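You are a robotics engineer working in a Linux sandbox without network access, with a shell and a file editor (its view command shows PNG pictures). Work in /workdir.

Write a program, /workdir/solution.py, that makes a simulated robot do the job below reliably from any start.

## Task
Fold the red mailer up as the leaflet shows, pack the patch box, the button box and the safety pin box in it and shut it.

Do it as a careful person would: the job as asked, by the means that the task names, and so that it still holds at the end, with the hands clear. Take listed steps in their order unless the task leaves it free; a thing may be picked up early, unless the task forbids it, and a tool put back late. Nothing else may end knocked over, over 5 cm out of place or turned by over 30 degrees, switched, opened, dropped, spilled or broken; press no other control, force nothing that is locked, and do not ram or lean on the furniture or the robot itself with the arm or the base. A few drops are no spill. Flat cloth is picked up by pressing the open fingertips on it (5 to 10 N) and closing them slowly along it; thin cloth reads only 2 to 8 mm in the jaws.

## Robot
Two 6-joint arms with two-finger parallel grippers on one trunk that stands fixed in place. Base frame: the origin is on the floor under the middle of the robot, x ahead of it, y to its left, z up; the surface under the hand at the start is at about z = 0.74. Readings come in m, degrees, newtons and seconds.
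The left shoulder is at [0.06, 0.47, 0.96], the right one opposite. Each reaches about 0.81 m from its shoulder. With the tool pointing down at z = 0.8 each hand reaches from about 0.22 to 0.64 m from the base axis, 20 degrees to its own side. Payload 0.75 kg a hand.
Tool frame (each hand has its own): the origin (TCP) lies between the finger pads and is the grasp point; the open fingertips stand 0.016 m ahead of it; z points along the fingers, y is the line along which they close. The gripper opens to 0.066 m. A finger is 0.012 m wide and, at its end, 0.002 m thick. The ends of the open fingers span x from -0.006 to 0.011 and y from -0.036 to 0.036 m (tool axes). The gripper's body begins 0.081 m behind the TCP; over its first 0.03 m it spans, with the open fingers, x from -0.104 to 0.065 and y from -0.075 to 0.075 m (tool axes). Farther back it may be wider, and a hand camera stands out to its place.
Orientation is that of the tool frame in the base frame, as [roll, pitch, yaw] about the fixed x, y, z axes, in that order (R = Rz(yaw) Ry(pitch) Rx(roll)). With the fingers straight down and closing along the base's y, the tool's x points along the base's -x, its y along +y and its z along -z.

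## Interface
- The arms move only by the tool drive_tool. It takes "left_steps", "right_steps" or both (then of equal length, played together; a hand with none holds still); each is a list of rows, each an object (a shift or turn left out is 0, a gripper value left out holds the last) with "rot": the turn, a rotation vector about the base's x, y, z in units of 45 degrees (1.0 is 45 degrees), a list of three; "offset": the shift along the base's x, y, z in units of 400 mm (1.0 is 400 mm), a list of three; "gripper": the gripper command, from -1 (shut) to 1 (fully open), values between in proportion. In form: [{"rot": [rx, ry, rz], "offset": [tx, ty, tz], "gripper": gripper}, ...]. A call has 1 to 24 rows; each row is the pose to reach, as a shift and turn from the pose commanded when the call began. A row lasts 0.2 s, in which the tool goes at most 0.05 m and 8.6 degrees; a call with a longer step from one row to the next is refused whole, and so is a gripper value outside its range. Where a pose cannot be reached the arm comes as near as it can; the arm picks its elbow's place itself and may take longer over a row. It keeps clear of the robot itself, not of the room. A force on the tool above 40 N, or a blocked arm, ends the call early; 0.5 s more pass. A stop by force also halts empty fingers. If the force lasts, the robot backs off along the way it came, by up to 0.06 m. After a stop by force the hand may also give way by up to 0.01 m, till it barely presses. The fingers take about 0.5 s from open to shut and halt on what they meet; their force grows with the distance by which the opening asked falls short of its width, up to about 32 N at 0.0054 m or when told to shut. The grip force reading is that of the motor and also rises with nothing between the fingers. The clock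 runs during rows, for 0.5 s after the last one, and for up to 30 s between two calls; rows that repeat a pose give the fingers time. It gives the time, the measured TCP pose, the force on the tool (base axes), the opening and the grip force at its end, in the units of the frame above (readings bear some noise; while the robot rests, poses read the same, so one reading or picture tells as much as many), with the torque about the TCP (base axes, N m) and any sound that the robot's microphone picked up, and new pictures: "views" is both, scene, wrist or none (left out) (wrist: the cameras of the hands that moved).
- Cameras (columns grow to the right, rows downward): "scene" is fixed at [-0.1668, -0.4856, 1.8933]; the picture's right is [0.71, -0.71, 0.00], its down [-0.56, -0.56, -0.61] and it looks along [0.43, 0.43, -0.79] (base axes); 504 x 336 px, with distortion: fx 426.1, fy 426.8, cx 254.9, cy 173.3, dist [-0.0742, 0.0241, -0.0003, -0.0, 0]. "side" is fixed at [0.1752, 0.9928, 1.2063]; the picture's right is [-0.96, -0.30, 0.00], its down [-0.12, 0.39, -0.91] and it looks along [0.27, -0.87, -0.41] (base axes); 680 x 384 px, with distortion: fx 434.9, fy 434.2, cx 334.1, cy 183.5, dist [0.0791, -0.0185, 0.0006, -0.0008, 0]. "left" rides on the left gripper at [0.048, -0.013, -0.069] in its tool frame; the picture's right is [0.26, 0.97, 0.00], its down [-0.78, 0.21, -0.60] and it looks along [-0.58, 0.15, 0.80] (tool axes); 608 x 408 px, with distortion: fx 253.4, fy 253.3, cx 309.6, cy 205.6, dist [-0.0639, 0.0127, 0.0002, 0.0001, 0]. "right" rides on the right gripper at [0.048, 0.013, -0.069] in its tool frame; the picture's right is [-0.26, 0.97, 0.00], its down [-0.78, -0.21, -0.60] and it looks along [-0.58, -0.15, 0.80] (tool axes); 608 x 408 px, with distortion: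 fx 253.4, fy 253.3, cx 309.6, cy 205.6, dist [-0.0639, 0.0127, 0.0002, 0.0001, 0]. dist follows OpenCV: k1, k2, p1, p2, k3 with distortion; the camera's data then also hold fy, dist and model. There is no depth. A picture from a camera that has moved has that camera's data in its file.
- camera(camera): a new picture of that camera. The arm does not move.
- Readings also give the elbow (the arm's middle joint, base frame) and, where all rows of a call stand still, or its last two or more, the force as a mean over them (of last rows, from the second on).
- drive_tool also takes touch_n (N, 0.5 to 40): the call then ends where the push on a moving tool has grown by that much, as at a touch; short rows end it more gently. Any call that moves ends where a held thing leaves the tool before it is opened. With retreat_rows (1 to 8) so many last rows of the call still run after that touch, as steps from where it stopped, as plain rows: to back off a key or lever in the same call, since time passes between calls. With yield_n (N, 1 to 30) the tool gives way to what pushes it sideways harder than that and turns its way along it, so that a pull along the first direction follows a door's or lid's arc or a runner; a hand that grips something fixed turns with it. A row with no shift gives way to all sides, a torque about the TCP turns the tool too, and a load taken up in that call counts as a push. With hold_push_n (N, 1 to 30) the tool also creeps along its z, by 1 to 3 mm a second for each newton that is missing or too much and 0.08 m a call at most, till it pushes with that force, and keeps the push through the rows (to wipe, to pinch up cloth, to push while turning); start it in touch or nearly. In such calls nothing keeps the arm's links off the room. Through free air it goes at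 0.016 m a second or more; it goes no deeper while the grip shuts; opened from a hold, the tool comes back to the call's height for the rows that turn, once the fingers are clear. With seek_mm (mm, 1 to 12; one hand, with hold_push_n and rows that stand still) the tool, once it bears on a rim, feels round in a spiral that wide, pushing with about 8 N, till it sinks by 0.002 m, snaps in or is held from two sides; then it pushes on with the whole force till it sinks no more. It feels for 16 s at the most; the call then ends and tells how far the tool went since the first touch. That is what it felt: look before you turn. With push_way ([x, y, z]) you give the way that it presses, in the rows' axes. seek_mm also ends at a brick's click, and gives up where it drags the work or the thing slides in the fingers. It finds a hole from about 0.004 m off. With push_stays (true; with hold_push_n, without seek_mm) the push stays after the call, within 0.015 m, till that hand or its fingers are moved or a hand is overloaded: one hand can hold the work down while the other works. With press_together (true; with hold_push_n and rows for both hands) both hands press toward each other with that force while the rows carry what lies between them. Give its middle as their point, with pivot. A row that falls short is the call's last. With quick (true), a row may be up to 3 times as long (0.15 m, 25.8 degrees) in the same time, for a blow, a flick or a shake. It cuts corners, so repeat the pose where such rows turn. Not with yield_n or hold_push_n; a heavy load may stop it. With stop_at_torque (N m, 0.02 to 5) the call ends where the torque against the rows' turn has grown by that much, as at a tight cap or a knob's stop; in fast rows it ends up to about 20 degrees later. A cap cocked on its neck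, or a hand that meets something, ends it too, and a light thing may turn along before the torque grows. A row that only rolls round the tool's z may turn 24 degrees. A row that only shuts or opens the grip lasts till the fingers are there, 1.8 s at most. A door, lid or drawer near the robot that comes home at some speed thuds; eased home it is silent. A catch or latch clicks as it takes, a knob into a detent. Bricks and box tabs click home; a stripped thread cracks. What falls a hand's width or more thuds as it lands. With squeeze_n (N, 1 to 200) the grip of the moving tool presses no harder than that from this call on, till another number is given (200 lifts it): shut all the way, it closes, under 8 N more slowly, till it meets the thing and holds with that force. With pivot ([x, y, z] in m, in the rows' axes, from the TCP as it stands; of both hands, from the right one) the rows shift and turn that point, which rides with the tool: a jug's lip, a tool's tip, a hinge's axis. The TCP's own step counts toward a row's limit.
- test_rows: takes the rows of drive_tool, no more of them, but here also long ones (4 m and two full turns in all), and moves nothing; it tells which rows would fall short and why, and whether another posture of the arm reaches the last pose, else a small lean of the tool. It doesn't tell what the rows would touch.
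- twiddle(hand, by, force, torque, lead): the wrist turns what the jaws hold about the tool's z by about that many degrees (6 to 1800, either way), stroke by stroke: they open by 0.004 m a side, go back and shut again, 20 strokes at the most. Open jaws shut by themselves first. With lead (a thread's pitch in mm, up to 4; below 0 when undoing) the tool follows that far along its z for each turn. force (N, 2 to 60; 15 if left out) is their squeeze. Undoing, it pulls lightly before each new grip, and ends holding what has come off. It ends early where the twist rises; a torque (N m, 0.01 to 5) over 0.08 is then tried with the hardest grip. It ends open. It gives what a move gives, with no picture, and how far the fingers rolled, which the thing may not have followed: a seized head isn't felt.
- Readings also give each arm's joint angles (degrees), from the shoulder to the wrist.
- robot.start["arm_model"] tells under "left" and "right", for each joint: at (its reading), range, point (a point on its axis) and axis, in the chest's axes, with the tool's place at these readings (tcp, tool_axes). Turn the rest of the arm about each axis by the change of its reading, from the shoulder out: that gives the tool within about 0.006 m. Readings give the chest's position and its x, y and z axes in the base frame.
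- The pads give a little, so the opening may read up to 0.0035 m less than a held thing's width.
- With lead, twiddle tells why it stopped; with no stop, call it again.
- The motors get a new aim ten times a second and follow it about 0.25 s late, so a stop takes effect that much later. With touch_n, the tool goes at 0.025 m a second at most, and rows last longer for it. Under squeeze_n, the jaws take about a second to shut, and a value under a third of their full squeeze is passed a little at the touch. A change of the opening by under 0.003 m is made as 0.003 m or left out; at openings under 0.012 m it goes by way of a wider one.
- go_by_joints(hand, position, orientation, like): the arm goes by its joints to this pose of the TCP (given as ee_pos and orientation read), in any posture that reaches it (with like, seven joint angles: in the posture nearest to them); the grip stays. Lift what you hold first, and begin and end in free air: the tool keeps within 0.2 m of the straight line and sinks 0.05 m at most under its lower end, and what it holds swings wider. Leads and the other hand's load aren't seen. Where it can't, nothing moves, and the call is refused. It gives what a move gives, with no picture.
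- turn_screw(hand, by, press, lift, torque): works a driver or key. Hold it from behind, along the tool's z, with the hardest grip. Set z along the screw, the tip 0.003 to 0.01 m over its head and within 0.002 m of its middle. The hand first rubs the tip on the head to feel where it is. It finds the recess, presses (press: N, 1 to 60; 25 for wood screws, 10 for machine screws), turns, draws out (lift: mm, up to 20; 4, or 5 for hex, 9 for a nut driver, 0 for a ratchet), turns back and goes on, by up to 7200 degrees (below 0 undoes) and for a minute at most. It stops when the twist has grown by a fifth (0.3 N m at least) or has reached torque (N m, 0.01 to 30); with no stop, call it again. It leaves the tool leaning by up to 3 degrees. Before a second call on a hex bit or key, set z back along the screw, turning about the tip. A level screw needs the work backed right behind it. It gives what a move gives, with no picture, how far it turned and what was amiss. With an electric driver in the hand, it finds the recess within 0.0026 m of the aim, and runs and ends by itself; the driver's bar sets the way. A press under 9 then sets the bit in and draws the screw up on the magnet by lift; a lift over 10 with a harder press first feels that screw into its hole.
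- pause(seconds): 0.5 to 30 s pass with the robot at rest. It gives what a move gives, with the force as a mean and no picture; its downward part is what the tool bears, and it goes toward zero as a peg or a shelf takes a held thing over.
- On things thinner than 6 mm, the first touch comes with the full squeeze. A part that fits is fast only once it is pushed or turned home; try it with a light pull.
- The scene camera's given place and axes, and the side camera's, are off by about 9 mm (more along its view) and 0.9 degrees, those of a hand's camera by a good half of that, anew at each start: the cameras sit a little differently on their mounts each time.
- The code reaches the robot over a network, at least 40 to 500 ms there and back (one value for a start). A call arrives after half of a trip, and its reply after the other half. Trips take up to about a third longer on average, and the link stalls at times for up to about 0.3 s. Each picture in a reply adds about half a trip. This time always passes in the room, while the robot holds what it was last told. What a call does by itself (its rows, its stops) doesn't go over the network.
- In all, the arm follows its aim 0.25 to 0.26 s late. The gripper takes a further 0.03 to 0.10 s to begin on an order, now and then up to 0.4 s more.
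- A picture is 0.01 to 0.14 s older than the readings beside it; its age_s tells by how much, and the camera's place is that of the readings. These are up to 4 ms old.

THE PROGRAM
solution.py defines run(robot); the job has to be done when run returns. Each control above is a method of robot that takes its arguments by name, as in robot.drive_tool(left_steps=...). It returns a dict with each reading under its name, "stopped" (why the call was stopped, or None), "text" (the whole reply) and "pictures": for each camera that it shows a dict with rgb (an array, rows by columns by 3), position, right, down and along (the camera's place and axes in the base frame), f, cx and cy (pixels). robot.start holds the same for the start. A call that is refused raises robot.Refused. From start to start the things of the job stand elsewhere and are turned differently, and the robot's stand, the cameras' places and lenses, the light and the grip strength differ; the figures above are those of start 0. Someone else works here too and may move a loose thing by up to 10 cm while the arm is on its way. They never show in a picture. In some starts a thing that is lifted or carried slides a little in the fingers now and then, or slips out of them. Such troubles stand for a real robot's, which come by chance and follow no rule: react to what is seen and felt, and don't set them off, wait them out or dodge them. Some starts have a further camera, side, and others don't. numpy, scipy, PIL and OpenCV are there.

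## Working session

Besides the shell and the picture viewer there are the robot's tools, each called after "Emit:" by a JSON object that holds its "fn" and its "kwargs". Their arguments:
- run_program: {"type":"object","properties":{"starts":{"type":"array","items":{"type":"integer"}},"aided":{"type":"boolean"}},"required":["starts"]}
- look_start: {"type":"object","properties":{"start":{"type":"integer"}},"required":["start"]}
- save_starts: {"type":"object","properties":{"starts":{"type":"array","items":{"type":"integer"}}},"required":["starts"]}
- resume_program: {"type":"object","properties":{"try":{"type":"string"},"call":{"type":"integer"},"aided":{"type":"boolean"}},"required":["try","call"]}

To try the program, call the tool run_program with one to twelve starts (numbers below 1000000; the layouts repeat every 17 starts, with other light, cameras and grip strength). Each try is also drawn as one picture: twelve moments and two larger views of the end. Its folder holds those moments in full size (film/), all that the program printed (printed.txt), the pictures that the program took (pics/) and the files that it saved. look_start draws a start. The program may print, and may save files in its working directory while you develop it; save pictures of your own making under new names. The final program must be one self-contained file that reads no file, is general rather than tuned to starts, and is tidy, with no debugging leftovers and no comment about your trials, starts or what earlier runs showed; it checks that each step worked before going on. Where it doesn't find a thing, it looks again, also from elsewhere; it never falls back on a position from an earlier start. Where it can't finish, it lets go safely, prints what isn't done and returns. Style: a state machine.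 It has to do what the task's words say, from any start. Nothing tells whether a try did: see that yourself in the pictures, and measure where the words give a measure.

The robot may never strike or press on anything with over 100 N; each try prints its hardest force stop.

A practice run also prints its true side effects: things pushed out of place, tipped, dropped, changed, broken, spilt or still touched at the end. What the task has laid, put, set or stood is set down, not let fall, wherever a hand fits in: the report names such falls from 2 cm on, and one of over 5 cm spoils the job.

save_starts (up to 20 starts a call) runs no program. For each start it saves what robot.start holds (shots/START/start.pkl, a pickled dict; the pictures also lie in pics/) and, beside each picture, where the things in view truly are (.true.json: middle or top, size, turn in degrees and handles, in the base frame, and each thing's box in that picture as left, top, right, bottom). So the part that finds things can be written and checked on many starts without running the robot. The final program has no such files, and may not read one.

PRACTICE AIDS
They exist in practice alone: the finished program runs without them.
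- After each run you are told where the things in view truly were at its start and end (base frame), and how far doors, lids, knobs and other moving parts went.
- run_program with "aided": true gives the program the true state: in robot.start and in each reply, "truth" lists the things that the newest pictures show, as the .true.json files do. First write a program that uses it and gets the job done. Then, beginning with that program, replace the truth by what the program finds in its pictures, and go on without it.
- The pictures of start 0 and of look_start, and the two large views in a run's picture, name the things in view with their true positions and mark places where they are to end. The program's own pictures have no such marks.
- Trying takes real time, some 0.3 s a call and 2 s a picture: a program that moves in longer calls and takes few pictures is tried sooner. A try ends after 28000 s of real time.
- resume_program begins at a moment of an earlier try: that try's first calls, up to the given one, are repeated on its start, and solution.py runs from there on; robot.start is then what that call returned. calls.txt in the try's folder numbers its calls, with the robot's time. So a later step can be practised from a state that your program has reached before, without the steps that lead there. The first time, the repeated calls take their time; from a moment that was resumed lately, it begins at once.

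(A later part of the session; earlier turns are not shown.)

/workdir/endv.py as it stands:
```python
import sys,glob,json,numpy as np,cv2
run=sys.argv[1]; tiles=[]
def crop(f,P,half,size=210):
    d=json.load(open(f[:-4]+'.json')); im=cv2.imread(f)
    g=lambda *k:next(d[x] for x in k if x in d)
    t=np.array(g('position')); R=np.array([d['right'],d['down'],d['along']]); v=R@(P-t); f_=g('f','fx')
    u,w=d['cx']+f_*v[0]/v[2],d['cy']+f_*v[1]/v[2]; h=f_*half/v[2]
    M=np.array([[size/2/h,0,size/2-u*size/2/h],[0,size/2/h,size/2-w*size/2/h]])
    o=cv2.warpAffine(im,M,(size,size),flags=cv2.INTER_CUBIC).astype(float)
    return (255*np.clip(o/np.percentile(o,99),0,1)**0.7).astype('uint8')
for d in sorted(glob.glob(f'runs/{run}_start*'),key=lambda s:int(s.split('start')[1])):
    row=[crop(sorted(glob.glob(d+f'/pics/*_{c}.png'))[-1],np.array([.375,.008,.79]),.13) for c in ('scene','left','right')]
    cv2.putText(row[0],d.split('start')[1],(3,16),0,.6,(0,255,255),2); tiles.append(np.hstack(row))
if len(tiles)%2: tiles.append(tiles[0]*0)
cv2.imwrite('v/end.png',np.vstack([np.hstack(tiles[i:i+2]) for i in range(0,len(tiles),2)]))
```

```bash
cd /workdir && python3 endv.py 083; for s in 92 93 94 95 96 97 98 99 100 101 102 104; do echo "== $s"; cat runs/083_start$s/printed.txt; done
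```

```text
== 92
== 93
== 94
Stopped while trying to pack the safety pin box: stopped in row 4 (right hand): the held thing left the tool; the commanded pose is now the measured one
Stopped while trying to pack the safety pin box: the right hand cannot reach [ 0.35  -0.099  0.895]
== 95
== 96
== 97
== 98
== 99
== 100
== 101
== 102
== 104
```

View /workdir/v/end.png

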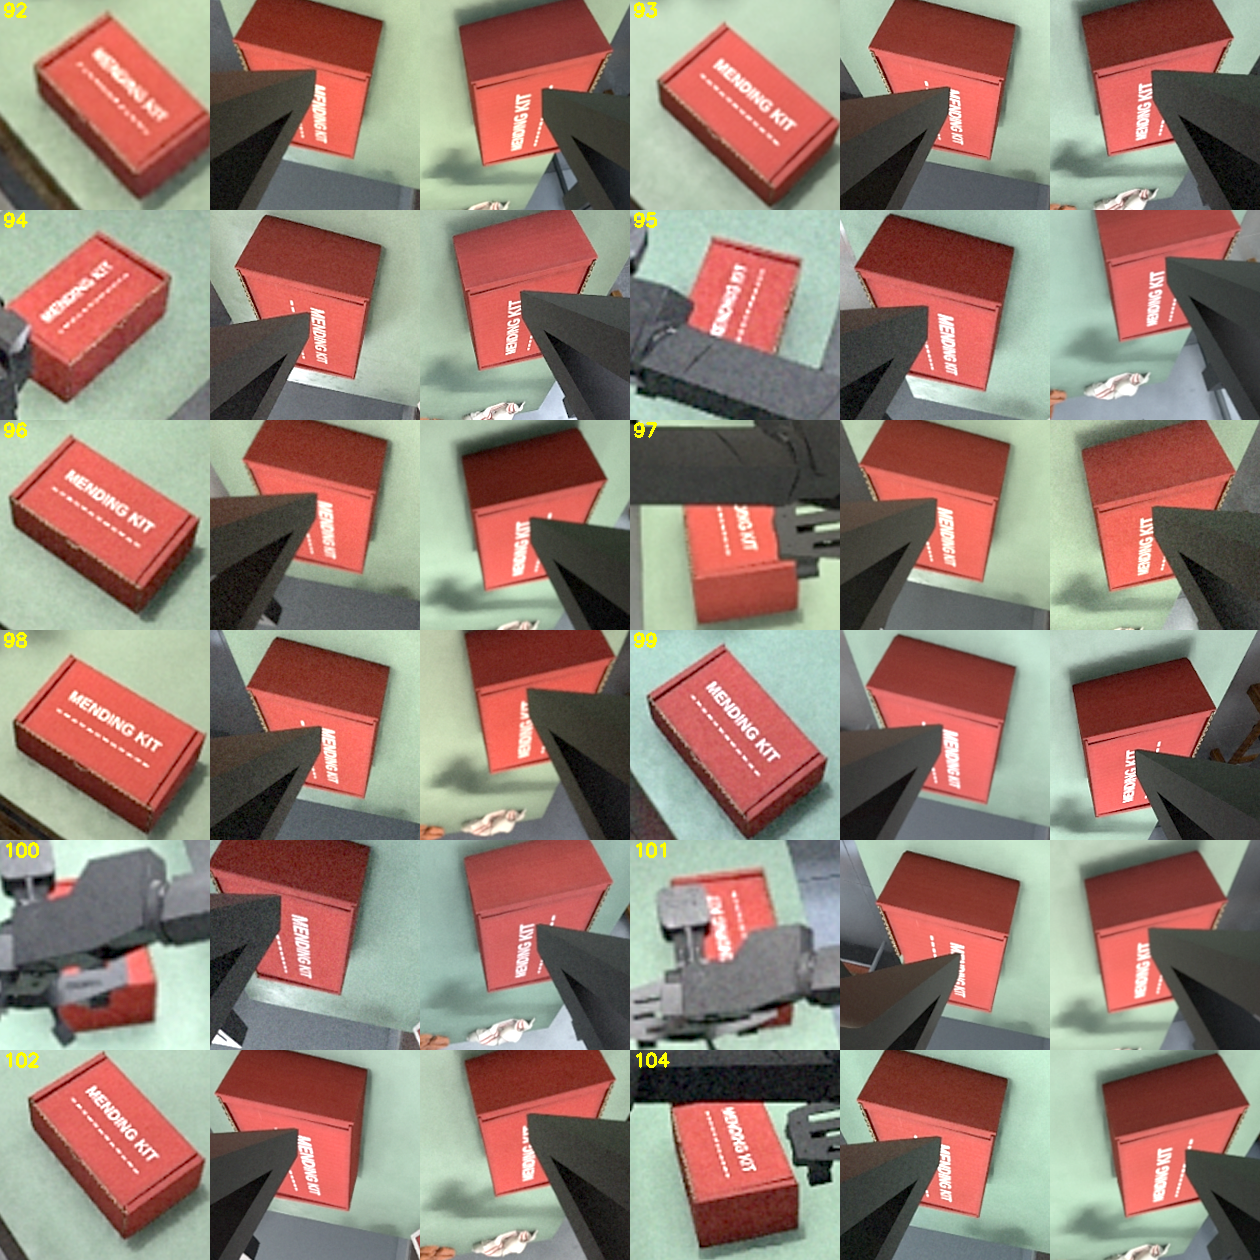

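```bash
cd /workdir && cat lg.py | head -40; ls runs/083_start94 | head -20; grep -n -i "left the tool\|stopped" runs/083_start94/calls.txt | head -20
```

```text
"lg.py run a b : calls a..b of a run with truth angles"
import sys,pickle,glob,numpy as np,lab
L=pickle.load(open(lab.rd(sys.argv[1])+'/log.pkl','rb')); a,b=int(sys.argv[2]),int(sys.argv[3])
for e in L:
    if a<=e['n']<=b:
        r=e['r']; kw=e['kw']; h='left' if 'left_steps' in kw or kw.get('hand')=='left' else 'right' if 'right_steps' in kw or kw.get('hand')=='right' else None
        s='%d %s t=%s'%(e['n'],e['name'][:5],r.get('time_s'))
        if h: s+=' %s%s'%(h[0],len(kw.get(h+'_steps',[])) or '')
        for k in ('left','right'):
            if k+'_width' in r and (h in (k,None) or len(sys.argv)>4): s+=' %s w%.1f F%s'%(k[0].upper(),r[k+'_width']*1e3,np.round(r[k+'_contact_force']).astype(int))
        T={t['name'].replace('red mailer ',''):t for t in r.get('truth') or []}
        if 'red mailer' in T: m=T['red mailer']; s+=' @%s %s t%s'%(np.round(np.array(m['centre'])*1e3).astype(int),m['yaw']+90,m['tilt'])
        s+=' '+' '.join('%s=%.0f'%(lab.short(k),v['now']) for k,v in T.items() if abs(v.get('now',0))>1.5)
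        print(s, r.get('stopped') or '')
calls.txt
film
film.png
pics
printed.txt
solution.py
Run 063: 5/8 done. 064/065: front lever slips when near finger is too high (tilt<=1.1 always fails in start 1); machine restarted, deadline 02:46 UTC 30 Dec
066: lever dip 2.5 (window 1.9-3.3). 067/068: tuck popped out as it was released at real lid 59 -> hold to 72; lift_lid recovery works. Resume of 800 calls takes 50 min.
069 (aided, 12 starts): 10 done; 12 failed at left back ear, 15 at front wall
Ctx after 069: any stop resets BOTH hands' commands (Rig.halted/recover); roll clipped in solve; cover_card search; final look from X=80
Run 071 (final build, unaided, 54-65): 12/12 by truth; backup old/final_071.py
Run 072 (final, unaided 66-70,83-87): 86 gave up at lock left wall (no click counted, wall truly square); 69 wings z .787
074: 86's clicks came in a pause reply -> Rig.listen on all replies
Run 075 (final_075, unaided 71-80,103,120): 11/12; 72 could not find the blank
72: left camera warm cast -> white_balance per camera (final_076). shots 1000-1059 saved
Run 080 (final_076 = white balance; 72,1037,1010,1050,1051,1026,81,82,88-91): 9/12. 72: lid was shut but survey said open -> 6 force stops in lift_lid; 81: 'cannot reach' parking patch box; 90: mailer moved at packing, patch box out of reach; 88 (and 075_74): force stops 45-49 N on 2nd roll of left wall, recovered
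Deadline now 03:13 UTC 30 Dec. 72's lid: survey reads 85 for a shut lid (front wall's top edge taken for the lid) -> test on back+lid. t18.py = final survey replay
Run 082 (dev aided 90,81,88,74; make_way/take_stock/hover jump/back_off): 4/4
```

```bash
cd /workdir && cat src/f_boxes.py
```

```text
STATIONS = [Place(*v) for v in ((0.44, 0.165, 29), (0.43, 0.17, 30), (0.43, 0.18, 33))]
SEARCH = ((0.42, -0.06), (0.45, -0.25), (0.3, -0.2), (0.36, 0.06))
ASIDE = A([0.5, -0.27, TABLE])
GAP, FINGERS = (0.004, 0.0095), (-0.015, 0.013)
ROW = {'patch box': 1, 'button box': -1}
PACKING = aim(0, 10, 180)
ROW_END = 80
ROOM = A([[-51, -83], [60, 83]])


class Boxes(Bench):
    """The steps that move the three boxes, which the right hand carries."""

    def __init__(self, robot):
        super().__init__(robot)
        self.cartons = make_cartons()
        self.station, self.parked, self.carried, self.trail = None, {}, None, []

    def clear(self, poses, gap=0.01, angles=None, place=None):
        """Whether the open hand stays this far off the mailer in these poses."""
        P = np.vstack([p + HAND_POINTS @ R.T for p, R, *_ in poses])
        return gap_to_mailer(P, place or self.place, angles or self.angles) > gap

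    def look_over(self, target, swing):
        """Pictures of this part of the table from the right hand and the fixed camera."""
        pose = self.gaze(self.right, target, swing, 8, 0, 0.3)
        if pose is None or not self.clear([pose]):
            return []
        self.rig.jump(self.right, pose)
        views = self.rig.look(self.right, self.scene)
        self.free |= bare_table(views[0])
        return views

    def look_for(self, box):
        """Searches for a box, first where it was last seen."""
        targets = ([] if box.centre is None else [box.centre]) + [A([x, y, TABLE]) for x, y in SEARCH]
        for swing, target in itertools.product((40, -30), targets):
            self.rest(self.right)
            if box.find(self.look_over(target, swing)):
                return
        raise Trouble(f'the {box.name} cannot be found')

    def find_boxes(self):
        views = [view for x, y in SEARCH[:3] for view in self.look_over(A([x, y, TABLE]), 40)]
        for box in self.cartons:
            if not box.find(views):
                self.look_for(box)
            self.free |= box.covers(CELLS, (0.012, 0.012))
        self.free = cv2.morphologyEx(self.free.astype('uint8'), cv2.MORPH_CLOSE, np.ones((3, 3))) > 0
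        self.station = self.choose_station()
        x, bare = GRID[:, 0, 0], self.free[:, abs(GRID[0, :, 1] + 0.08) < 0.2].mean(1) > 0.95
        self.left.far = self.right.far = np.clip(x[(x > 0.58) & ~bare].min(initial=1) - 0.006, 0.61, 0.67)
        return True

    def choose_station(self):
        """Where the front and back walls are folded: the place at which the blank's far half lacks the least room."""
        room = clearance(self.free)

        def shortfall(place):
            P = RIM @ place.R.T + place.t
            return np.maximum(0.018 - cells(room, P[P[:, 0] > 0.45]), 0).sum()

        return min(STATIONS, key=shortfall)

    def packing_grasp(self, box, gap=0.0, angles=None, place=None):
        """Axes with which the hand can take a box and carry it into the mailer, or None."""
        place = place or self.place
        goal = place.at(0, 0, 100), place.R @ PACKING
        for azimuth in sorted((wrap(box.yaw), wrap(box.yaw + 180)), key=lambda a: abs(a + 40)):
            R = aim(azimuth, 10, 180)
            poses = [(box.centre + EZ * up, R) for up in (-0.003, 0.04)]
            if abs(azimuth) < 165 and self.right.reaches(poses + [goal]) and self.clear(poses, gap, angles, place):
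                return R
        return None

    def spots(self, box):
        """The box in all places that keep out of the folding's way and from which it can be packed, the best first."""
        X, Y, _ = np.moveaxis(MIDDLE.local(CELLS), -1, 0)
        taken = ~self.free | ((abs(X) < 72) & (Y > -300)) | under_mailer(self.station.local(CELLS) / 1000, margin=0.015)
        room, found = clearance(~taken), []
        for x, y, yaw in itertools.product(np.arange(0.24, 0.61, 0.01), np.arange(-0.37, -0.15, 0.008), (0, -90)):
            spot = box.moved(A([x, y, TABLE + box.size[2] / 2]), yaw)
            spare = cells(room, spot.footprint()).min()
            if spare > 0.007 and self.packing_grasp(spot, 0.015, TRAY, MIDDLE) is not None:
                found.append((math.hypot(*(spot.centre - ASIDE)[:2]) - 3 * min(spare, 0.02), spot))
        return [spot for _, spot in sorted(found, key=lambda pair: pair[0])]

    def plan_parking(self, waiting):
        """The place for the first of these boxes that leaves room for the rest, or None."""
        def apart(spots, other):
            return [(spot, P) for spot, P in spots if not other.covers(P, GAP).any()]

        def first(choices):
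            return next((spot for spot, _ in choices[0]
                         if len(choices) == 1 or first([apart(spots, spot) for spots in choices[1:]])), None)

        choices = [[(spot, spot.footprint(GAP)) for spot in self.spots(box)] for box in waiting]
        for i, other in itertools.product(range(len(waiting)), self.cartons):
            if other not in waiting[:i + 1]:
                choices[i] = apart(choices[i], other)
        return first(choices)

    def hover(self, arm, box, choose):
        """Brings the open hand over a box and makes sure of its place; choose() gives the hand's axes."""
        sure = False
        for _ in range(5):
            R, thought = choose(), box.centre
            if R is None:
                return None
            self.rig.jump(arm, (thought + EZ * 0.07, R))
            self.rig.move(arm, (thought + EZ * 0.04, R, OPEN))
            views = self.rig.look(arm)
            seen = box.fit(views, box.centre, box.yaw) or box.find(views)
            if not (seen or sure):
                self.rest(arm)
                self.look_for(box)
            near = np.linalg.norm(box.centre - thought) < 0.012
            if near and (seen or sure):
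                final = choose()
                if final is not None and turn_between(R, final) > 15:
                    self.rig.move(arm, (thought + EZ * 0.07, R, OPEN))
                    self.rig.jump(arm, (box.centre + EZ * 0.07, final))
                return final
            sure = near
        return None

    def pick(self, box, R):
        """Takes the box by its long sides and lifts it a little."""
        arm, at = self.right, box.centre - EZ * 0.003
        self.rig.move(arm, (at + EZ * 0.018, R, box.size[1] + 0.014))
        self.rig.settle(arm)
        self.rig.move(arm, (at, R, None), step=0.006, touch_n=16)
        self.rig.move(arm, *[(at, R, 0)] * 3, squeeze_n=10)
        if not self.has(box):
            self.back_off(arm)
            return False
        self.carried, self.trail, box.on_card = box, [], False
        self.carry((at + EZ * 0.028, R), step=0.012)
        return True

    def carry(self, *poses, **options):
        """Takes the carried box through these poses and remembers the way back."""
        for p, R, *_ in poses:
            self.trail.append(self.right.goal)
            self.rig.move(self.right, (p, R, 0), carrying=True, **options)

    def put_back(self):
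        """Returns a box that is still in the hand to where it was picked up."""
        box, self.carried = self.carried, None
        if box and self.has(box):
            self.rig.move(self.right, *((*pose, 0) for pose in self.trail[::-1]), step=0.012)
            self.back_off(self.right)

    def has(self, box):
        return self.pinches(self.right, box.size[1] * 1000 - 5, box.size[1] * 1000 + 3)

    def set_down(self, box, centre, R, spare):
        """Lowers the carried box to this place and opens the fingers by the spare width."""
        arm = self.right
        p, axes = arm.tip()
        yaw = math.degrees(math.atan2(axes[1, 1], axes[0, 1])) - 90
        if box.fit(self.rig.look(arm), p + EZ * 0.003, yaw, held=True):
            centre = centre - R[:, 0] * (axes[:, 0] @ (box.centre - p - EZ * 0.003)) * [1, 1, 0]
        if not self.has(box):
            raise Stopped(arm, f'the {box.name} has slipped out')
        at = centre - EZ * 0.0035
        self.carry((A([*at[:2], p[2]]), R), (at + EZ * 0.018, R), step=0.02)
        self.rig.settle(arm)
        self.carry((at, R), step=0.005)
        self.carried = None
        self.rig.move(arm, *[(at, R, box.size[1] + spare)] * 2, squeeze_n=200)
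        self.rig.move(arm, (at + EZ * 0.02, R, None), (A([*at[:2], max(p[2], TABLE + 0.05)]), R, None), step=0.015)
        box.centre, box.yaw, box.pitch = centre, math.degrees(math.atan2(R[1, 1], R[0, 1])) - 90, 0

    def slide(self, arm, box, R, move, offset=(0, 0, 0), height=0.05):
        """Presses on top of a box with the fingertips and slides it; the fingers go farther, since they slip."""
        start = box.centre + offset + EZ * (box.size[2] / 2 + 0.0049 * abs(R[2, 0]))
        end = start + 1.3 * move + 0.004 * unit(move)
        self.rig.move(arm, (start + EZ * height, R, 0.016), (start + EZ * 0.006, R, None))
        self.rig.settle(arm)
        self.rig.move(arm, (start, R, None), (start, R, None, -EZ * 8), (end, R, None, -EZ * 8), (end, R, None),
                      (end + EZ * 0.01, R, None), step=0.005)
        self.rig.move(arm, (end + EZ * height, R, OPEN))
        box.centre = box.centre + move

    def has_room(self, box, margin=(0, 0)):
        """Whether a box, grown by this margin, keeps off the other boxes."""
        P = box.footprint(margin)
        return not any(other.covers(P).any() for other in self.cartons if other.name != box.name)

    def plan_slide(self, arm, box, grasp):
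        """The hand's axes and the move for sliding a box: the shortest one after which grasp(box) finds a way to
        take it, or else the one that brings it nearest to where the boxes are set aside."""
        def track(move):
            return [box.moved(box.centre + move * share, box.yaw) for share in (0.3, 0.7, 1, 1.3)]

        def gain(move):
            return np.linalg.norm(box.centre - ASIDE) - np.linalg.norm(box.centre + move - ASIDE)

        moves = [rz(way) @ EX * length for length in (0.03, 0.06, 0.09, 0.13) for way in range(0, 360, 30)]
        enough = (move for move in moves if all(grasp(spot) is not None for spot in track(move)[1:]))
        for move in itertools.chain(enough, sorted((m for m in moves if gain(m) > 0.02), key=gain, reverse=True)):
            P = np.vstack([spot.footprint() for spot in track(move)]) * [1, 1, 0] + EZ * (TABLE + CARD / 2)
            if (cells(self.free, P).mean() < 0.9 or gap_to_mailer(P, self.place, self.angles) < 0
                    or not all(map(self.has_room, track(move)))):
                continue
            for tilt, swing, roll in itertools.product((15, 30, 45), (180, 135, 225, 90, 270), (0, 180)):
                R = aim(math.degrees(math.atan2(move[1], move[0])) + swing, tilt, roll)
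                poses = [(box.centre + shift, R) for shift in (EZ * 0.07, EZ * 0.01, EZ * 0.01 + 1.3 * move)]
                if arm.reaches(poses) and self.clear(poses, 0.004):
                    return R, move
        return None, None

    def bring_in_reach(self, arm, box, grasp):
        """Has this hand slide a box to where the right one can take it, if it can."""
        if self.plan_slide(arm, box, grasp)[0] is None:
            return False
        if arm is self.left:
            self.rest(self.right)
        if self.hover(arm, box, lambda: self.plan_slide(arm, box, grasp)[0]) is not None:
            self.slide(arm, box, *self.plan_slide(arm, box, grasp))
        if arm is self.left:
            self.rest(arm)
        return True

    def fetch(self, box, grasp):
        """Picks a box up with the axes grasp(box), after sliding it to a better place if need be."""
        arms = (self.right, self.left) if self.angles['back'] < 20 else (self.right,)
        for _ in range(6):
            R = self.hover(self.right, box, lambda: grasp(box))
            if R is not None:
                return self.pick(box, R)
            if grasp(box) is None and not any(self.bring_in_reach(arm, box, grasp) for arm in arms):
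                self.look_for(box)
        raise Trouble(f'the {box.name} is out of reach')

    def park(self, box, *later):
        """Sets a box aside, out of the way of the folding, and leaves room for the later ones."""
        arm, spot = self.right, self.plan_parking([box, *later])
        if spot is None:
            raise Trouble('there is no room to set the boxes aside')

        def ways(lying):
            """The axes with which the hand can take the box as it lies, and those with which it can set it down."""
            for tilt, start, end in itertools.product((10, -10, 22, -22, -32), (lying.yaw, lying.yaw + 180),
                                                      (spot.yaw, spot.yaw + 180)):
                first, last = aim(start, tilt, 180), aim(end, tilt, 180)
                poses = [(lying.centre + EZ * 0.07, first), (lying.centre - EZ * 0.003, first), (spot.centre, last)]
                if (abs(wrap(end - start)) < 150 and self.has_room(lying, FINGERS) and arm.reaches(poses)
                        and arm.passes((lying.centre + EZ * 0.025, first), (spot.centre + EZ * 0.025, last))
                        and self.clear(poses, 0)):
                    return first, last
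            return None, None

        if not self.fetch(box, lambda lying: ways(lying)[0]):
            return False
        if not self.has_room(spot, GAP):
            self.put_back()
            return False
        final = ways(box)[1]
        self.carry((spot.centre + EZ * 0.025, final))
        self.set_down(box, spot.centre, final, 0.012)
        self.parked[box.name] = spot
        return box.fit(self.rig.look(arm), box.centre, box.yaw)

    def corners(self, box):
        """The least and the greatest X and Y of a box in the mailer's frame."""
        P = self.place.local(box.footprint())[:, :2]
        return P.min(0), P.max(0)

    def look_inside(self, *boxes):
        """Measures the mailer and boxes that have been put into it."""
        y = np.clip(self.place.local(boxes[0].centre)[1] / 2, -25, 20)
        self.go(self.right, ((-5, y, 110), PACKING, 66))
        self.survey(self.right, self.left)
        views = self.rig.look(self.right)
        return all([box.fit(views, box.centre, box.yaw) or box.find(views, CARD) for box in boxes])

    def grasp_beside_tray(self, box):
        """Axes for taking a box to pack it, or None; one that has left its place must have more room round it."""
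        spot = self.parked.get(box.name)
        if spot and np.linalg.norm(box.centre - spot.centre) < 0.012 and abs(wrap(box.yaw - spot.yaw, 180)) < 10:
            R = self.packing_grasp(spot)
            return None if R is None else rz(wrap(box.yaw - spot.yaw, 180)) @ R
        return self.packing_grasp(box, 0.03) if self.has_room(box, FINGERS) else None

    def pack(self, box):
        """Carries a box round the lid's wing and sets it down inside, as far to its side as the fingers allow."""
        arm = self.right
        self.hands_off()
        if box.name not in self.parked and self.look_inside(box) and self.packed(box):
            return True
        if box.name in ROW:
            y = 18 if ROW[box.name] > 0 else -27
        elif self.misses and not self.look_inside(*self.cartons[:2]):
            return False
        else:
            y = (self.corners(self.cartons[0])[0][1] + self.corners(self.cartons[1])[1][1]) / 2
        self.jump(arm, ((-20, -260, 120), PACKING))
        self.go(arm, ((self.place.local(box.centre)[0], -265, 90), PACKING, 66))
        R = self.hover(arm, box, lambda: self.grasp_beside_tray(box))
        if R is None or not self.pick(box, R):
            return False
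        self.parked.pop(box.name, None)
        way = (self.place.local(box.centre)[0], -250, 35), (-5, -240, 35), (-5, -150, 100), (0, y, 100)
        self.carry(*(self.place.pose(point, PACKING) for point in way))
        self.set_down(box, self.place.at(3, y, 11), self.place.R @ PACKING, 0.012 if box.name in ROW else 0.004)
        box.on_card = True
        return self.look_inside(box) and self.packed(box)

    def packed(self, box):
        return np.all(abs(self.place.local(box.centre)[:2]) < (55, 88))

    def shove(self, box, side, way):
        """Pushes a packed box by so many millimetres toward its side, with the back of the shut fingers."""
        arm, (x, y, _) = self.right, self.place.local(box.centre)
        touch = y - side * (box.size[1] * 500 + 6)

        def at(beyond, z):
            return (x + 2, touch + side * beyond, z), rz(4 * side) @ PACKING, 0

        self.hold(self.left, on_wall)
        self.go(arm, at(-10, 100), at(-10, 30))
        self.go(arm, at(-10, 9), at(way - 1.5, 9), step=0.006)
        lag = side * (at(way, 9)[0][1] - self.place.local(arm.tip()[0])[1])
        self.go(arm, at(way - 1.5 + max(lag, 0), 9), step=0.003)
        self.go(arm, at(way - 10, 12), at(way - 10, 100))
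        box.centre, box.yaw = self.place.at(x, y + side * way, 11), self.place.yaw

    def stow(self, box):
        """Pushes a packed box out to its end of the row, which leaves room for the fingers in the middle."""
        side = ROW[box.name]
        if self.misses and not self.look_inside(box):
            return False
        for _ in range(6):
            low, high = self.corners(box)
            way = ROW_END - max(side * low[1], side * high[1])
            if way < 2.5:
                return True
            self.shove(box, side, way)
            if not self.look_inside(box):
                break
        return False

    def tidy_row(self):
        """Slides any packed box back that lies where the lid's flaps will come down."""
        for _ in range(6):
            if not self.look_inside(*self.cartons[::-1]):
                return False
            overs = [np.maximum(ROOM[0] - low, 0) - np.maximum(high - ROOM[1], 0)
                     for low, high in map(self.corners, self.cartons)]
            over, box = max(zip(overs, self.cartons), key=lambda pair: abs(pair[0]).max())
            if not over.any():
                self.go(self.right, ((-20, -260, 120), PACKING, 66))
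                return True
            side, move = ROW.get(box.name, 0), self.place.R @ [*(over + 3 * np.sign(over)), 0] / 1000
            self.hold(self.left, on_wall)
            self.slide(self.right, box, self.place.R @ aim(30 * side, 18, 180), move,
                       self.place.R @ A([0, -0.012 * side, 0]), 0.08)
        return False
```

```bash
cd /workdir && cat src/c_arm.py src/g_job.py
```

```text
PLAY = A([0.19, 0.47, 0.42, 0.2, 0.21, 0.22])
PLAY_PER_LOAD = A([0, 0.09, 0, 0, 0, 0])
SAG_PER_LOAD = A([0, 0.205, 0.09, 0.68, 0.38, 0])
GIVE = A([0.44, 0.2, 0.2, 0.7, 0.42, 2.0])
ROLL_SHORT = A([0, 0, 0, 0, 0, 9])
TIP_IN_TOOL = A([0.0033, 0, 0.0162])
UPPER_ARM, FOREARM, HAND = A([0.05955, 0, 0.3]), 0.3, 0.1997
OPEN = 0.066


def flipped(q):
    """The joint angles that give the same pose with the wrist bent the other way."""
    return wrap(q * [1, 1, 1, 1, -1, 1] + [0, 0, 0, 180, 0, 180])


class SceneCamera:
    """The fixed camera and the correction found for its place."""

    side, slack, blur = 'scene', (0.0012, 0.0006), (3e-4, 2e-4)
    doubts = A([0.01] * 3 + [0.015] * 3)

    def __init__(self, start):
        view = View(start['pictures']['scene'])
        self.given = self.t, self.R = view.t, view.R
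        self.gains, self.sights = white_balance(view), []

    def adjust(self, v):
        self.t, self.R = self.given[0] + v[:3], rotm(v[3:]) @ self.given[1]
        return []

    def camera(self, q=None):
        return self.t, self.R


class Arm:
    """One arm: its kinematics, the corrections found for them, its readings and its last command.

    The tip frame has the tool's axes and lies midway between the very ends of the fingers."""

    slack, blur, far = (0.0007, 0.003), (3e-4, 1e-3), 0.61
    doubts = A([0.7, 0.7, 0.8, 2.0, 2.0, 4.0] + [0.002] * 3 + [0.005] * 3 + [0.01] * 3)

    def __init__(self, side, start):
        self.side, self.s = side, 1 if side == 'left' else -1
        model = start['arm_model'][side]
        self.shoulder = A(model['point'][1]) + A(start['chest position']).round(3)
        self.limits = np.delete(A(model['range']), 2, 0)
        self.offsets, self.shift = np.zeros(6), np.zeros(3)
        self.read(start)
        view = View(start['pictures'][side])
        p, R = self.forward(self.q)
        self.lens_R, self.lens_t = R.T @ view.R, R.T @ (view.t - p)
        self.lens_given, self.gains = (self.lens_R, self.lens_t), white_balance(view)
        self.tip_R, self.tip_t = self.lens_R.T, self.lens_R.T @ (TIP_IN_TOOL - self.lens_t)
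        self.grip, self.push = OPEN, np.zeros(3)
        self.command, self.aim, self.way, self.trim = (p, R), self.q.copy(), np.zeros(6), np.zeros(6)
        self.goal = self.tip()
        self.sights, self.finger_fits, self.clicks = [], [], 0

    def adjust(self, v):
        """Takes these corrections, and gives how badly the fingertips that were seen would then sit on the hand."""
        self.offsets, self.shift = v[:6], v[6:9]
        self.lens_t, self.lens_R = self.lens_given[1] + v[9:12], rotm(v[12:]) @ self.lens_given[0]
        return (self.lens_t + self.lens_R @ self.tip_t - TIP_IN_TOOL) / 0.0005 if self.finger_fits else []

    def chain(self, q):
        R1 = rz(-self.s * q[0])
        R2 = R1 @ rot(EY, q[1])
        R3 = R2 @ rot(EY, q[2])
        R4 = R3 @ rz(-self.s * q[3])
        R = R4 @ rot(EY, q[4]) @ rz(-self.s * q[5])
        elbow = self.shoulder + R2 @ UPPER_ARM
        wrist = elbow + R3[:, 2] * FOREARM
        axes = A([-self.s * EZ, R1[:, 1], R1[:, 1], -self.s * R3[:, 2], R4[:, 1], -self.s * R[:, 2]])
        return A([self.shoulder, self.shoulder, elbow, wrist, wrist, wrist]), axes, wrist + R[:, 2] * HAND, R

    def forward(self, q):
        return self.chain(q)[2:]

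    def jacobian(self, q):
        points, axes, p, _ = self.chain(q)
        return np.vstack([np.cross(axes, p - points).T, axes.T]) * math.radians(1)

    def inverse(self, p, R, like=None):
        """Joint angles for a pose of the tool: with the wrist bent down, or nearest to the angles `like`."""
        w = p - R[:, 2] * HAND - self.shoulder
        a, b, d = np.linalg.norm(UPPER_ARM), FOREARM, np.linalg.norm(w)
        if d > a + b:
            return None
        azimuth = math.degrees(math.atan2(w[1], w[0]))
        upper = math.degrees(math.acos(w[2] / d) - math.acos((a * a + d * d - b * b) / (2 * a * d)))
        bend = 180 - math.degrees(math.acos((a * a + b * b - d * d) / (2 * a * b)))
        kink = math.degrees(math.atan2(UPPER_ARM[0], UPPER_ARM[2]))
        M = (rz(azimuth) @ rot(EY, upper + bend)).T @ R
        wrist = np.degrees([math.atan2(M[1, 2], M[0, 2]), math.acos(np.clip(M[2, 2], -1, 1)),
                            math.atan2(M[2, 1], -M[2, 0])])
        q = A([-self.s * azimuth, upper - kink, bend + kink,
               -self.s * wrist[0], wrist[1], -self.s * wrist[2]])
        if like is None:
            return q
        ways = [like + wrap(v - like) for v in (q, flipped(q))]
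        return min(ways, key=lambda v: abs(v - like).sum())

    def read(self, reply):
        """Takes in a reply; the joint angles are sharpened by the finer reading of the tool's pose."""
        q = np.delete(A(reply[self.side + '_joint angles'], float), 2)
        seen = Rotation.from_euler('xyz', reply[self.side + '_orientation'], degrees=True).as_matrix()
        p, R = self.forward(q)
        weight = np.repeat([1 / 1e-4, 1 / 7e-4], 3)
        J = self.jacobian(q) * weight[:, None]
        miss = np.append(A(reply[self.side + '_ee_pos']) - p, rotv(seen @ R.T)) * weight
        self.q = q + np.linalg.solve(J.T @ J + np.eye(6) / 0.04 ** 2, J.T @ miss)
        self.width, self.squeeze = reply[self.side + '_width'], reply[self.side + '_grip_force']
        self.force = A(reply[self.side + '_contact_force'])

    def camera(self, q=None):
        p, R = self.forward((self.q if q is None else q) + self.offsets)
        return p + self.shift + R @ self.lens_t, R @ self.lens_R

    def tip(self, q=None):
        p, R = self.camera(q)
        return p + R @ self.tip_t, R @ self.tip_R

    def solve(self, p, R, like=None):
        """The joint readings at which the tip frame truly has this pose, or None; the roll may fall a little short."""
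        tool = R @ self.tip_R.T @ self.lens_R.T
        q = self.inverse(p - R @ self.tip_R.T @ self.tip_t - tool @ self.lens_t - self.shift, tool, like)
        if q is None:
            return None
        q = q - self.offsets
        allowed = np.clip(q, self.limits[:, 0] + 2, self.limits[:, 1] - 2)
        return allowed if np.all(abs(q - allowed) <= ROLL_SHORT) else None

    def loads(self, q):
        """The torques that the arm's own weight puts on its joints."""
        points, axes, p, R = self.chain(q)
        shoulder, elbow, wrist = points[1:4]
        masses = ((0.8, shoulder + (elbow - shoulder) * 0.7), (0.32, elbow + (wrist - elbow) * 0.35),
                  (0.42, elbow + (wrist - elbow) * 0.85), (0.115, wrist + R[:, 2] * 0.045),
                  (0.6, p + R @ A([-0.02, 0, -0.1])))
        return A([sum(axes[j] @ np.cross(c - points[j], -9.81 * m * EZ) for m, c in masses[max(j - 1, 0):])
                  for j in range(6)])

    def give(self, q, push):
        """How far the soft joints must be commanded beyond q for the fingertips to push with this force."""
        points, axes, p, R = self.chain(q)
        return GIVE * (np.cross(axes, p + R @ TIP_IN_TOOL - points) @ push)

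    def lead(self, q):
        """The tool pose to command so that the joints, which sag and trail by their friction, come to q.

        The shoulder of a hand that bears down is always led downward, lest the hand lose its hold."""
        change = q - self.aim
        moves = abs(change) > 0.04
        self.trim = np.where(moves & (change * self.way < 0), 0, self.trim)
        self.way = np.where(moves, np.sign(change), self.way)
        if self.push[2] < -7:
            self.way[1] = 1
        self.aim = np.where(moves, q, self.aim)
        load = self.loads(q)
        return self.forward(q + (PLAY + PLAY_PER_LOAD * abs(load)) * self.way - SAG_PER_LOAD * load + self.trim)

    def halt(self):
        """Notes that the robot has stopped this arm and now commands it to where it is."""
        self.command, self.goal, self.aim = self.forward(self.q), self.tip(), self.q.copy()
        self.push, self.trim = np.zeros(3), np.zeros(6)

    def correct(self):
        """Has the next command take out what the joints of a hand in free air are still short of."""
        q = self.solve(*self.goal, self.aim)
        miss = q - self.q
        off = abs(miss) > 0.07
        self.trim = np.where(off, np.where(miss * self.way > 0, self.trim + miss, 0), self.trim)
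        self.way, self.aim = np.where(off, np.sign(miss), self.way), q

    def reaches(self, poses):
        """Whether the hand can go through these poses in turn, away from its limits, the stand and the leaflet, and
        with its body higher than the small boxes."""
        q = None
        for p, R, *_ in poses:
            q = self.solve(p, R, q)
            if q is None or q[1] > 64 or q[2] < 28 or abs(q[4]) < 12 or abs(q[5]) > 166:
                return False
            x, _, z = (p + HAND_POINTS @ R.T).T
            low = (HAND_POINTS[:, 2] < -0.08) & (z < TABLE + 0.024)
            if np.any(low | ((x < 0.2) & (z < 0.845)) | (x > self.far + 0.3 * (z - TABLE))):
                return False
        return True

    def passes(self, start, end):
        """Whether the joints allow the straight way from one pose to another."""
        q = self.solve(*start)
        for share in (0.2, 0.4, 0.6, 0.8, 1):
            q = None if q is None else self.solve(*between(start, end, share), q)
        return q is not None

    def find_fingers(self, view):
        """Finds where the fingertips lie before the hand's camera."""
        fits = [fit_pose(view, self.tip_R, self.tip_t + A([across, 0, deeper]), lambda eye: finger_edges(self.width),
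                         finger_on_light, (40, 25, 12, 6, 3), (0.005, 0.01))
                for across, deeper in itertools.product((0, -0.006, 0.006), (0, -0.009, 0.009))]
        fit = max(filter(None, fits), key=lambda found: found['hits'], default=None)
        if fit and fit['hits'] > 60:
            self.finger_fits.append(np.append(fit['t'], rotv(fit['R'] @ self.lens_given[0])))
            usual = np.median(self.finger_fits, 0)
            self.tip_R, self.tip_t = rotm(usual[3:]) @ self.lens_given[0].T, usual[:3]
            self.goal = self.tip(self.aim)


def calibrate(eyes, places):
    """Fits joint offsets, camera mounts and the blank's places to all sights of the flat blank.

    Gives the places and by how much the sights still disagree."""
    cuts = np.cumsum([len(eye.doubts) for eye in eyes])

    def shifted(x):
        return [Place(p.x + dx / 100, p.y + dy / 100, p.yaw + turn)
                for p, (dx, dy, turn) in zip(places, x[cuts[-1]:].reshape(-1, 3))]

    def misses(x):
        moved, out = shifted(x), [x[:cuts[-1]], x[cuts[-1]:] / 10]
        for eye, v in zip(eyes, np.split(x, cuts)):
            out.append(eye.adjust(v * eye.doubts))
            for q, index, fit, root in eye.sights:
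                t, R = eye.camera(q)
                dR = R.T @ moved[index].R @ fit['R'].T
                out.append(root @ np.append(R.T @ (moved[index].t - t) - dR @ fit['t'], rotv(dR)))
        return np.concatenate(out)

    best = least_squares(misses, np.zeros(cuts[-1] + 3 * len(places)), loss='soft_l1', f_scale=2, max_nfev=100)
    return shifted(best.x), math.sqrt(np.mean(misses(best.x)[len(best.x):] ** 2))


def sight(eye, q, view, place, index):
    """Notes how this camera sees the flat blank, for the calibration."""
    fit = fit_blank(view, place)
    if fit:
        spread = np.linalg.inv(fit['info']) * 0.8 ** 2 + np.diag(np.repeat(eye.blur, 3) ** 2)
        eye.sights.append((q, index, fit, np.linalg.cholesky(np.linalg.inv(spread)).T))
    return fit


def hand_points(gap):
    """Points on the fingers and the body of a hand, in its tip frame."""
    points = [(x, s * (gap * 500 + y), -d) for d in range(0, 98, 6) for s in (1, -1)
              for x in np.linspace(-4.9 - 0.357 * d, 4.9 + 0.205 * d, 5) for y in (0.097 * d, 2.3 + 0.415 * d)]
    for low, high in (((-32, -77, -127), (32, 77, -97)), ((-104, -22, -150), (-30, 22, -97)),
                      ((32, -28, -115), (65, 28, -85))):
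        points += itertools.product(*(np.linspace(a, b, (b - a) // 9 + 2) for a, b in zip(low, high)))
    return A(points) / 1000


HAND_POINTS = hand_points(OPEN)


class Rig:
    """Both arms, moved along paths of their true fingertips."""

    def __init__(self, robot):
        self.robot = robot
        self.left, self.right = Arm('left', robot.start), Arm('right', robot.start)
        self.arms, self.locking = (self.left, self.right), None

    def listen(self, reply):
        """Counts the clicks in a reply for the hand that is locking its side wall."""
        if self.locking:
            self.locking.clicks += sum(line.count('click') for line in re.findall('heard.*', reply.get('text', '')))
        return reply

    def take(self, reply):
        for arm in self.arms:
            arm.read(reply)
        return self.listen(reply)

    def wait(self, seconds):
        self.take(self.robot.pause(seconds=seconds))

    def look(self, *eyes):
        self.wait(0.5)
        views = [View(self.listen(self.robot.camera(camera=eye.side))['pictures'][eye.side]) for eye in eyes]
        for eye, view in zip(eyes, views):
            (view.t, view.R), view.slack = eye.camera(), eye.slack
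            view.rgb *= eye.gains
        return views

    def move(self, arm, *path, step=0.025, turn=6.0, carrying=False, **options):
        """Goes through waypoints (point, axes, opening, push); None keeps a value, and no push is none."""
        rows, last = [], (*arm.goal, arm.grip, arm.push)
        for leg, point in enumerate(path, 1):
            p0, R0, grip0, push0 = last
            p, R, grip, push = last = [old if new is None else new for new, old in zip((*point, np.zeros(3)), last)]
            count = math.ceil(max(1, np.linalg.norm(p - p0) / step, turn_between(R0, R) / turn,
                                  np.linalg.norm(push - push0) / 6) - 1e-3)
            shares = np.arange(1, count + 1) / count
            if leg == len(path):
                shares = np.append(shares[:-1], 1 - A([0.45, 0.15, 0]) / count)
            for s in shares:
                pose = between((p0, R0), (p, R), s)
                q = arm.solve(*pose, rows[-1][1] if rows else arm.aim)
                if q is None:
                    raise Stopped(arm, f'the {arm.side} hand cannot reach {pose[0].round(3)}')
                rows.append((pose, q, grip0 + (grip - grip0) * s, push0 + (push - push0) * s))
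        first, size = 0, math.ceil(len(rows) / math.ceil(len(rows) / 24))
        while first < len(rows):
            (p0, R0), steps = arm.command, []
            for arm.goal, q, arm.grip, arm.push in rows[first:first + size]:
                arm.command = p, R = self.within_row(arm.command, arm.lead(q + arm.give(q, arm.push)))
                steps.append(dict(offset=((p - p0) / 0.4).tolist(), rot=(rotv(R @ R0.T) / math.radians(45)).tolist(),
                                  gripper=float(np.clip(2 * arm.grip / OPEN - 1, -1, 1))))
            reply = self.take(self.robot.drive_tool(**{arm.side + '_steps': steps}, **options))
            if not reply['stopped'] and 'short by' not in reply['text']:
                first += size
                continue
            row = re.search(r'row (\d+).*held thing', reply['stopped'] or '')
            if carrying or not row:
                raise self.halted(arm, reply['stopped'])
            self.recover(arm)
            first = min(first + int(row.group(1)), len(rows) - 1)

    def other(self, arm):
        return self.left if arm is self.right else self.right

    def halted(self, arm, why):
        """Notes that a move has ended early; a stop of one arm halts both."""
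        for each in self.arms if why else [arm]:
            each.halt()
        return Stopped(arm, why or f'the {arm.side} hand fell short')

    def recover(self, arm):
        """After a stop that came only from card settling in the jaws, gives both arms their commands back."""
        other = self.other(arm)
        pose = *other.goal, None, other.push
        other.halt()
        self.move(other, pose, step=0.005)
        self.jump(arm, arm.tip(), arm.q)

    @staticmethod
    def within_row(old, new):
        share = min(1, 0.049 / (np.linalg.norm(new[0] - old[0]) + 1e-9),
                    8.5 / (turn_between(old[1], new[1]) + 1e-9))
        return between(old, new, share)

    def jump(self, arm, pose, like=None):
        """Goes by the joints through free air; afterwards the commanded pose is known exactly."""
        q = arm.solve(*pose[:2], like)
        if q is None:
            raise Stopped(arm, f'the {arm.side} hand cannot reach {pose[0].round(3)}')
        arm.aim, arm.trim = arm.q.copy(), np.zeros(6)
        tool, axes = arm.lead(q)
        try:
            reply = self.take(self.robot.go_by_joints(
                hand=arm.side, position=tool.tolist(), like=np.insert(q, 2, 0).tolist(),
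                orientation=Rotation.from_matrix(axes).as_euler('xyz', degrees=True).tolist()))
        except self.robot.Refused as refusal:
            arm.aim = arm.q.copy()
            raise Stopped(arm, str(refusal)) from refusal
        if reply['stopped']:
            raise self.halted(arm, reply['stopped'])
        arm.command, arm.goal, arm.push = (tool, axes), tuple(pose[:2]), np.zeros(3)

    def settle(self, arm):
        """Takes out what is left of the error of a hand that hangs in free air."""
        for allowed in (0.001, 0.001, 0.0012, 0.0015, 0.002, 0.0025):
            p, R = arm.tip()
            if np.linalg.norm(p - arm.goal[0]) < allowed and turn_between(R, arm.goal[1]) < 1.2:
                return
            arm.correct()
            self.move(arm, (None, None, None))


State = collections.namedtuple('State', 'name step arguments creases fallback', defaults=((), None, None))
TRIES = 6


class Job(Folds, Boxes):
    """The state machine.

    When a state's step works, the next state follows. When it fails, the creases that it may have changed are
    measured again, and its fallback state follows, or else the same one."""

    def states(self):
        L, R = self.left, self.right
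        patch, button, pins = self.cartons
        table = [State('find the blank', self.take_sights, [(8, 6)]), State('find the boxes', self.find_boxes)]
        table += [State(f'set the {boxes[0].name} aside', self.park, boxes)
                  for boxes in ([button, patch, pins], [patch, pins], [pins])]
        table += [State('slide the blank', self.bring_to_station, [], []),
                  State('measure the blank', self.take_sights, [(4, 8)]),
                  State('lift the wing', self.lift_wing, [], []),
                  State('fold the back wall', self.fold_back_wall, [], ['back', 'lid'], 'lift the wing'),
                  State('lift the front edge', self.lift_front_edge, [], []),
                  State('fold the front wall', self.fold_front_wall, [], ['front'], 'lift the front edge'),
                  State('shift the tray', self.shift_tray, [MIDDLE], [])]
        table += [State(f'fold the {arm.side} {wall} ear', self.fold_ear, [arm, wall], [arm.side[0] + wall[0] + 'e'])
                  for arm in (L, R) for wall in ('front', 'back')]
        table += [State('lean the lid back', self.lean_lid_back, [R], []),
                  State('right the front wall', self.right_front_wall, [R], [])]
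        for arm in (R, L):
            wall, outer, top = f'the {arm.side} wall', arm.side[0] + 'o', arm.side[0] + 't'
            table += [State('raise ' + wall, self.raise_side_wall, [arm], [outer]),
                      State('roll ' + wall, self.roll_side_wall, [arm], [top]),
                      State('lock ' + wall, self.lock_side_wall, [arm], [top], 'roll ' + wall)]
        table += [State('press the right wall home', self.lock_side_wall, [R], [])]
        for box in self.cartons:
            table += [State(f'reach the {box.name}', self.make_way, [box], []),
                      State(f'pack the {box.name}', self.pack, [box], [], f'reach the {box.name}')]
            if box.name in ROW:
                table += [State(f'stow the {box.name}', self.stow, [box], [])]
        table += [State('tidy the row of boxes', self.tidy_row, [], []),
                  State('fold the tuck flap', self.fold_tuck, [R], ['tuck']),
                  State('fold the right wing', self.fold_wing, [R], ['rw']),
                  State('fold the left wing', self.fold_wing, [L], ['lw']),
                  State('see that the lid is open', self.lift_lid, [R], ['lid', 'tuck']),
                  State('shut the lid', self.shut_lid, [L], ['lid', 'tuck'], 'see that the lid is open')]
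        return table

    def bring_to_station(self):
        """Slides the blank to where both hands can work on its front and back walls."""
        for slack in (1, 1, 1.1, 1.2, 1.3):
            self.drag(self.station)
            if self.place.near(self.station, 0.009 * slack, 3 * slack):
                return True
        return False

    def make_way(self, box):
        """Sets a box aside afresh that lies where it cannot be taken; meanwhile the tray stands out of the way."""
        if not self.packed(box) and self.grasp_beside_tray(box) is None:
            if not (self.place.near(BESIDE, 0.015, 5) or self.shift_tray(BESIDE)) or not self.park(box):
                return False
        return self.place.near(MIDDLE, 0.025, 8) or self.shift_tray(MIDDLE)

    def take_stock(self, creases):
        """After a failure, measures the mailer afresh, and takes an open tray back if it has strayed."""
        self.review(creases)
        if self.home and self.angles['lid'] < 30 and not self.place.near(self.home, 0.03, 10):
            self.shift_tray(self.home)

    def attempt(self, state):
        """Runs the step of a state, and frees the hand if that is stopped."""
        try:
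            return state.step(*state.arguments)
        except Stopped as stop:
            print(f'Stopped while trying to {state.name}: {stop}')
            self.put_back()
            self.back_off(stop.arm)
        except Unseen:
            if state.creases is None:
                raise
        return False

    def work(self, index=0):
        table = self.states()
        names, failures = [state.name for state in table], collections.Counter()
        try:
            while index < len(table):
                state = table[index]
                self.misses = failures[state.name]
                if self.attempt(state):
                    index += 1
                    continue
                failures[state.name] += 1
                if failures[state.name] == TRIES:
                    raise Trouble(f'could not {state.name}')
                if state.creases is not None:
                    self.attempt(State('look at the mailer', self.take_stock, [state.creases]))
                index = names.index(state.fallback or state.name)
        except (Trouble, Stopped) as trouble:
            print(f'Gave up: {trouble}. Not done: {", ".join(names[index:])}.')
        self.finish()

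    def finish(self):
        """Lets go of everything and takes both hands away."""
        for step, arguments in ((self.put_back, []), (self.hands_off, []), (self.rest, [self.left]),
                                (self.rest, [self.right])):
            try:
                step(*arguments)
            except Stopped as stop:
                print(f'Stopped while taking the hands away: {stop}')


def run(robot):
    Job(robot).work()
```

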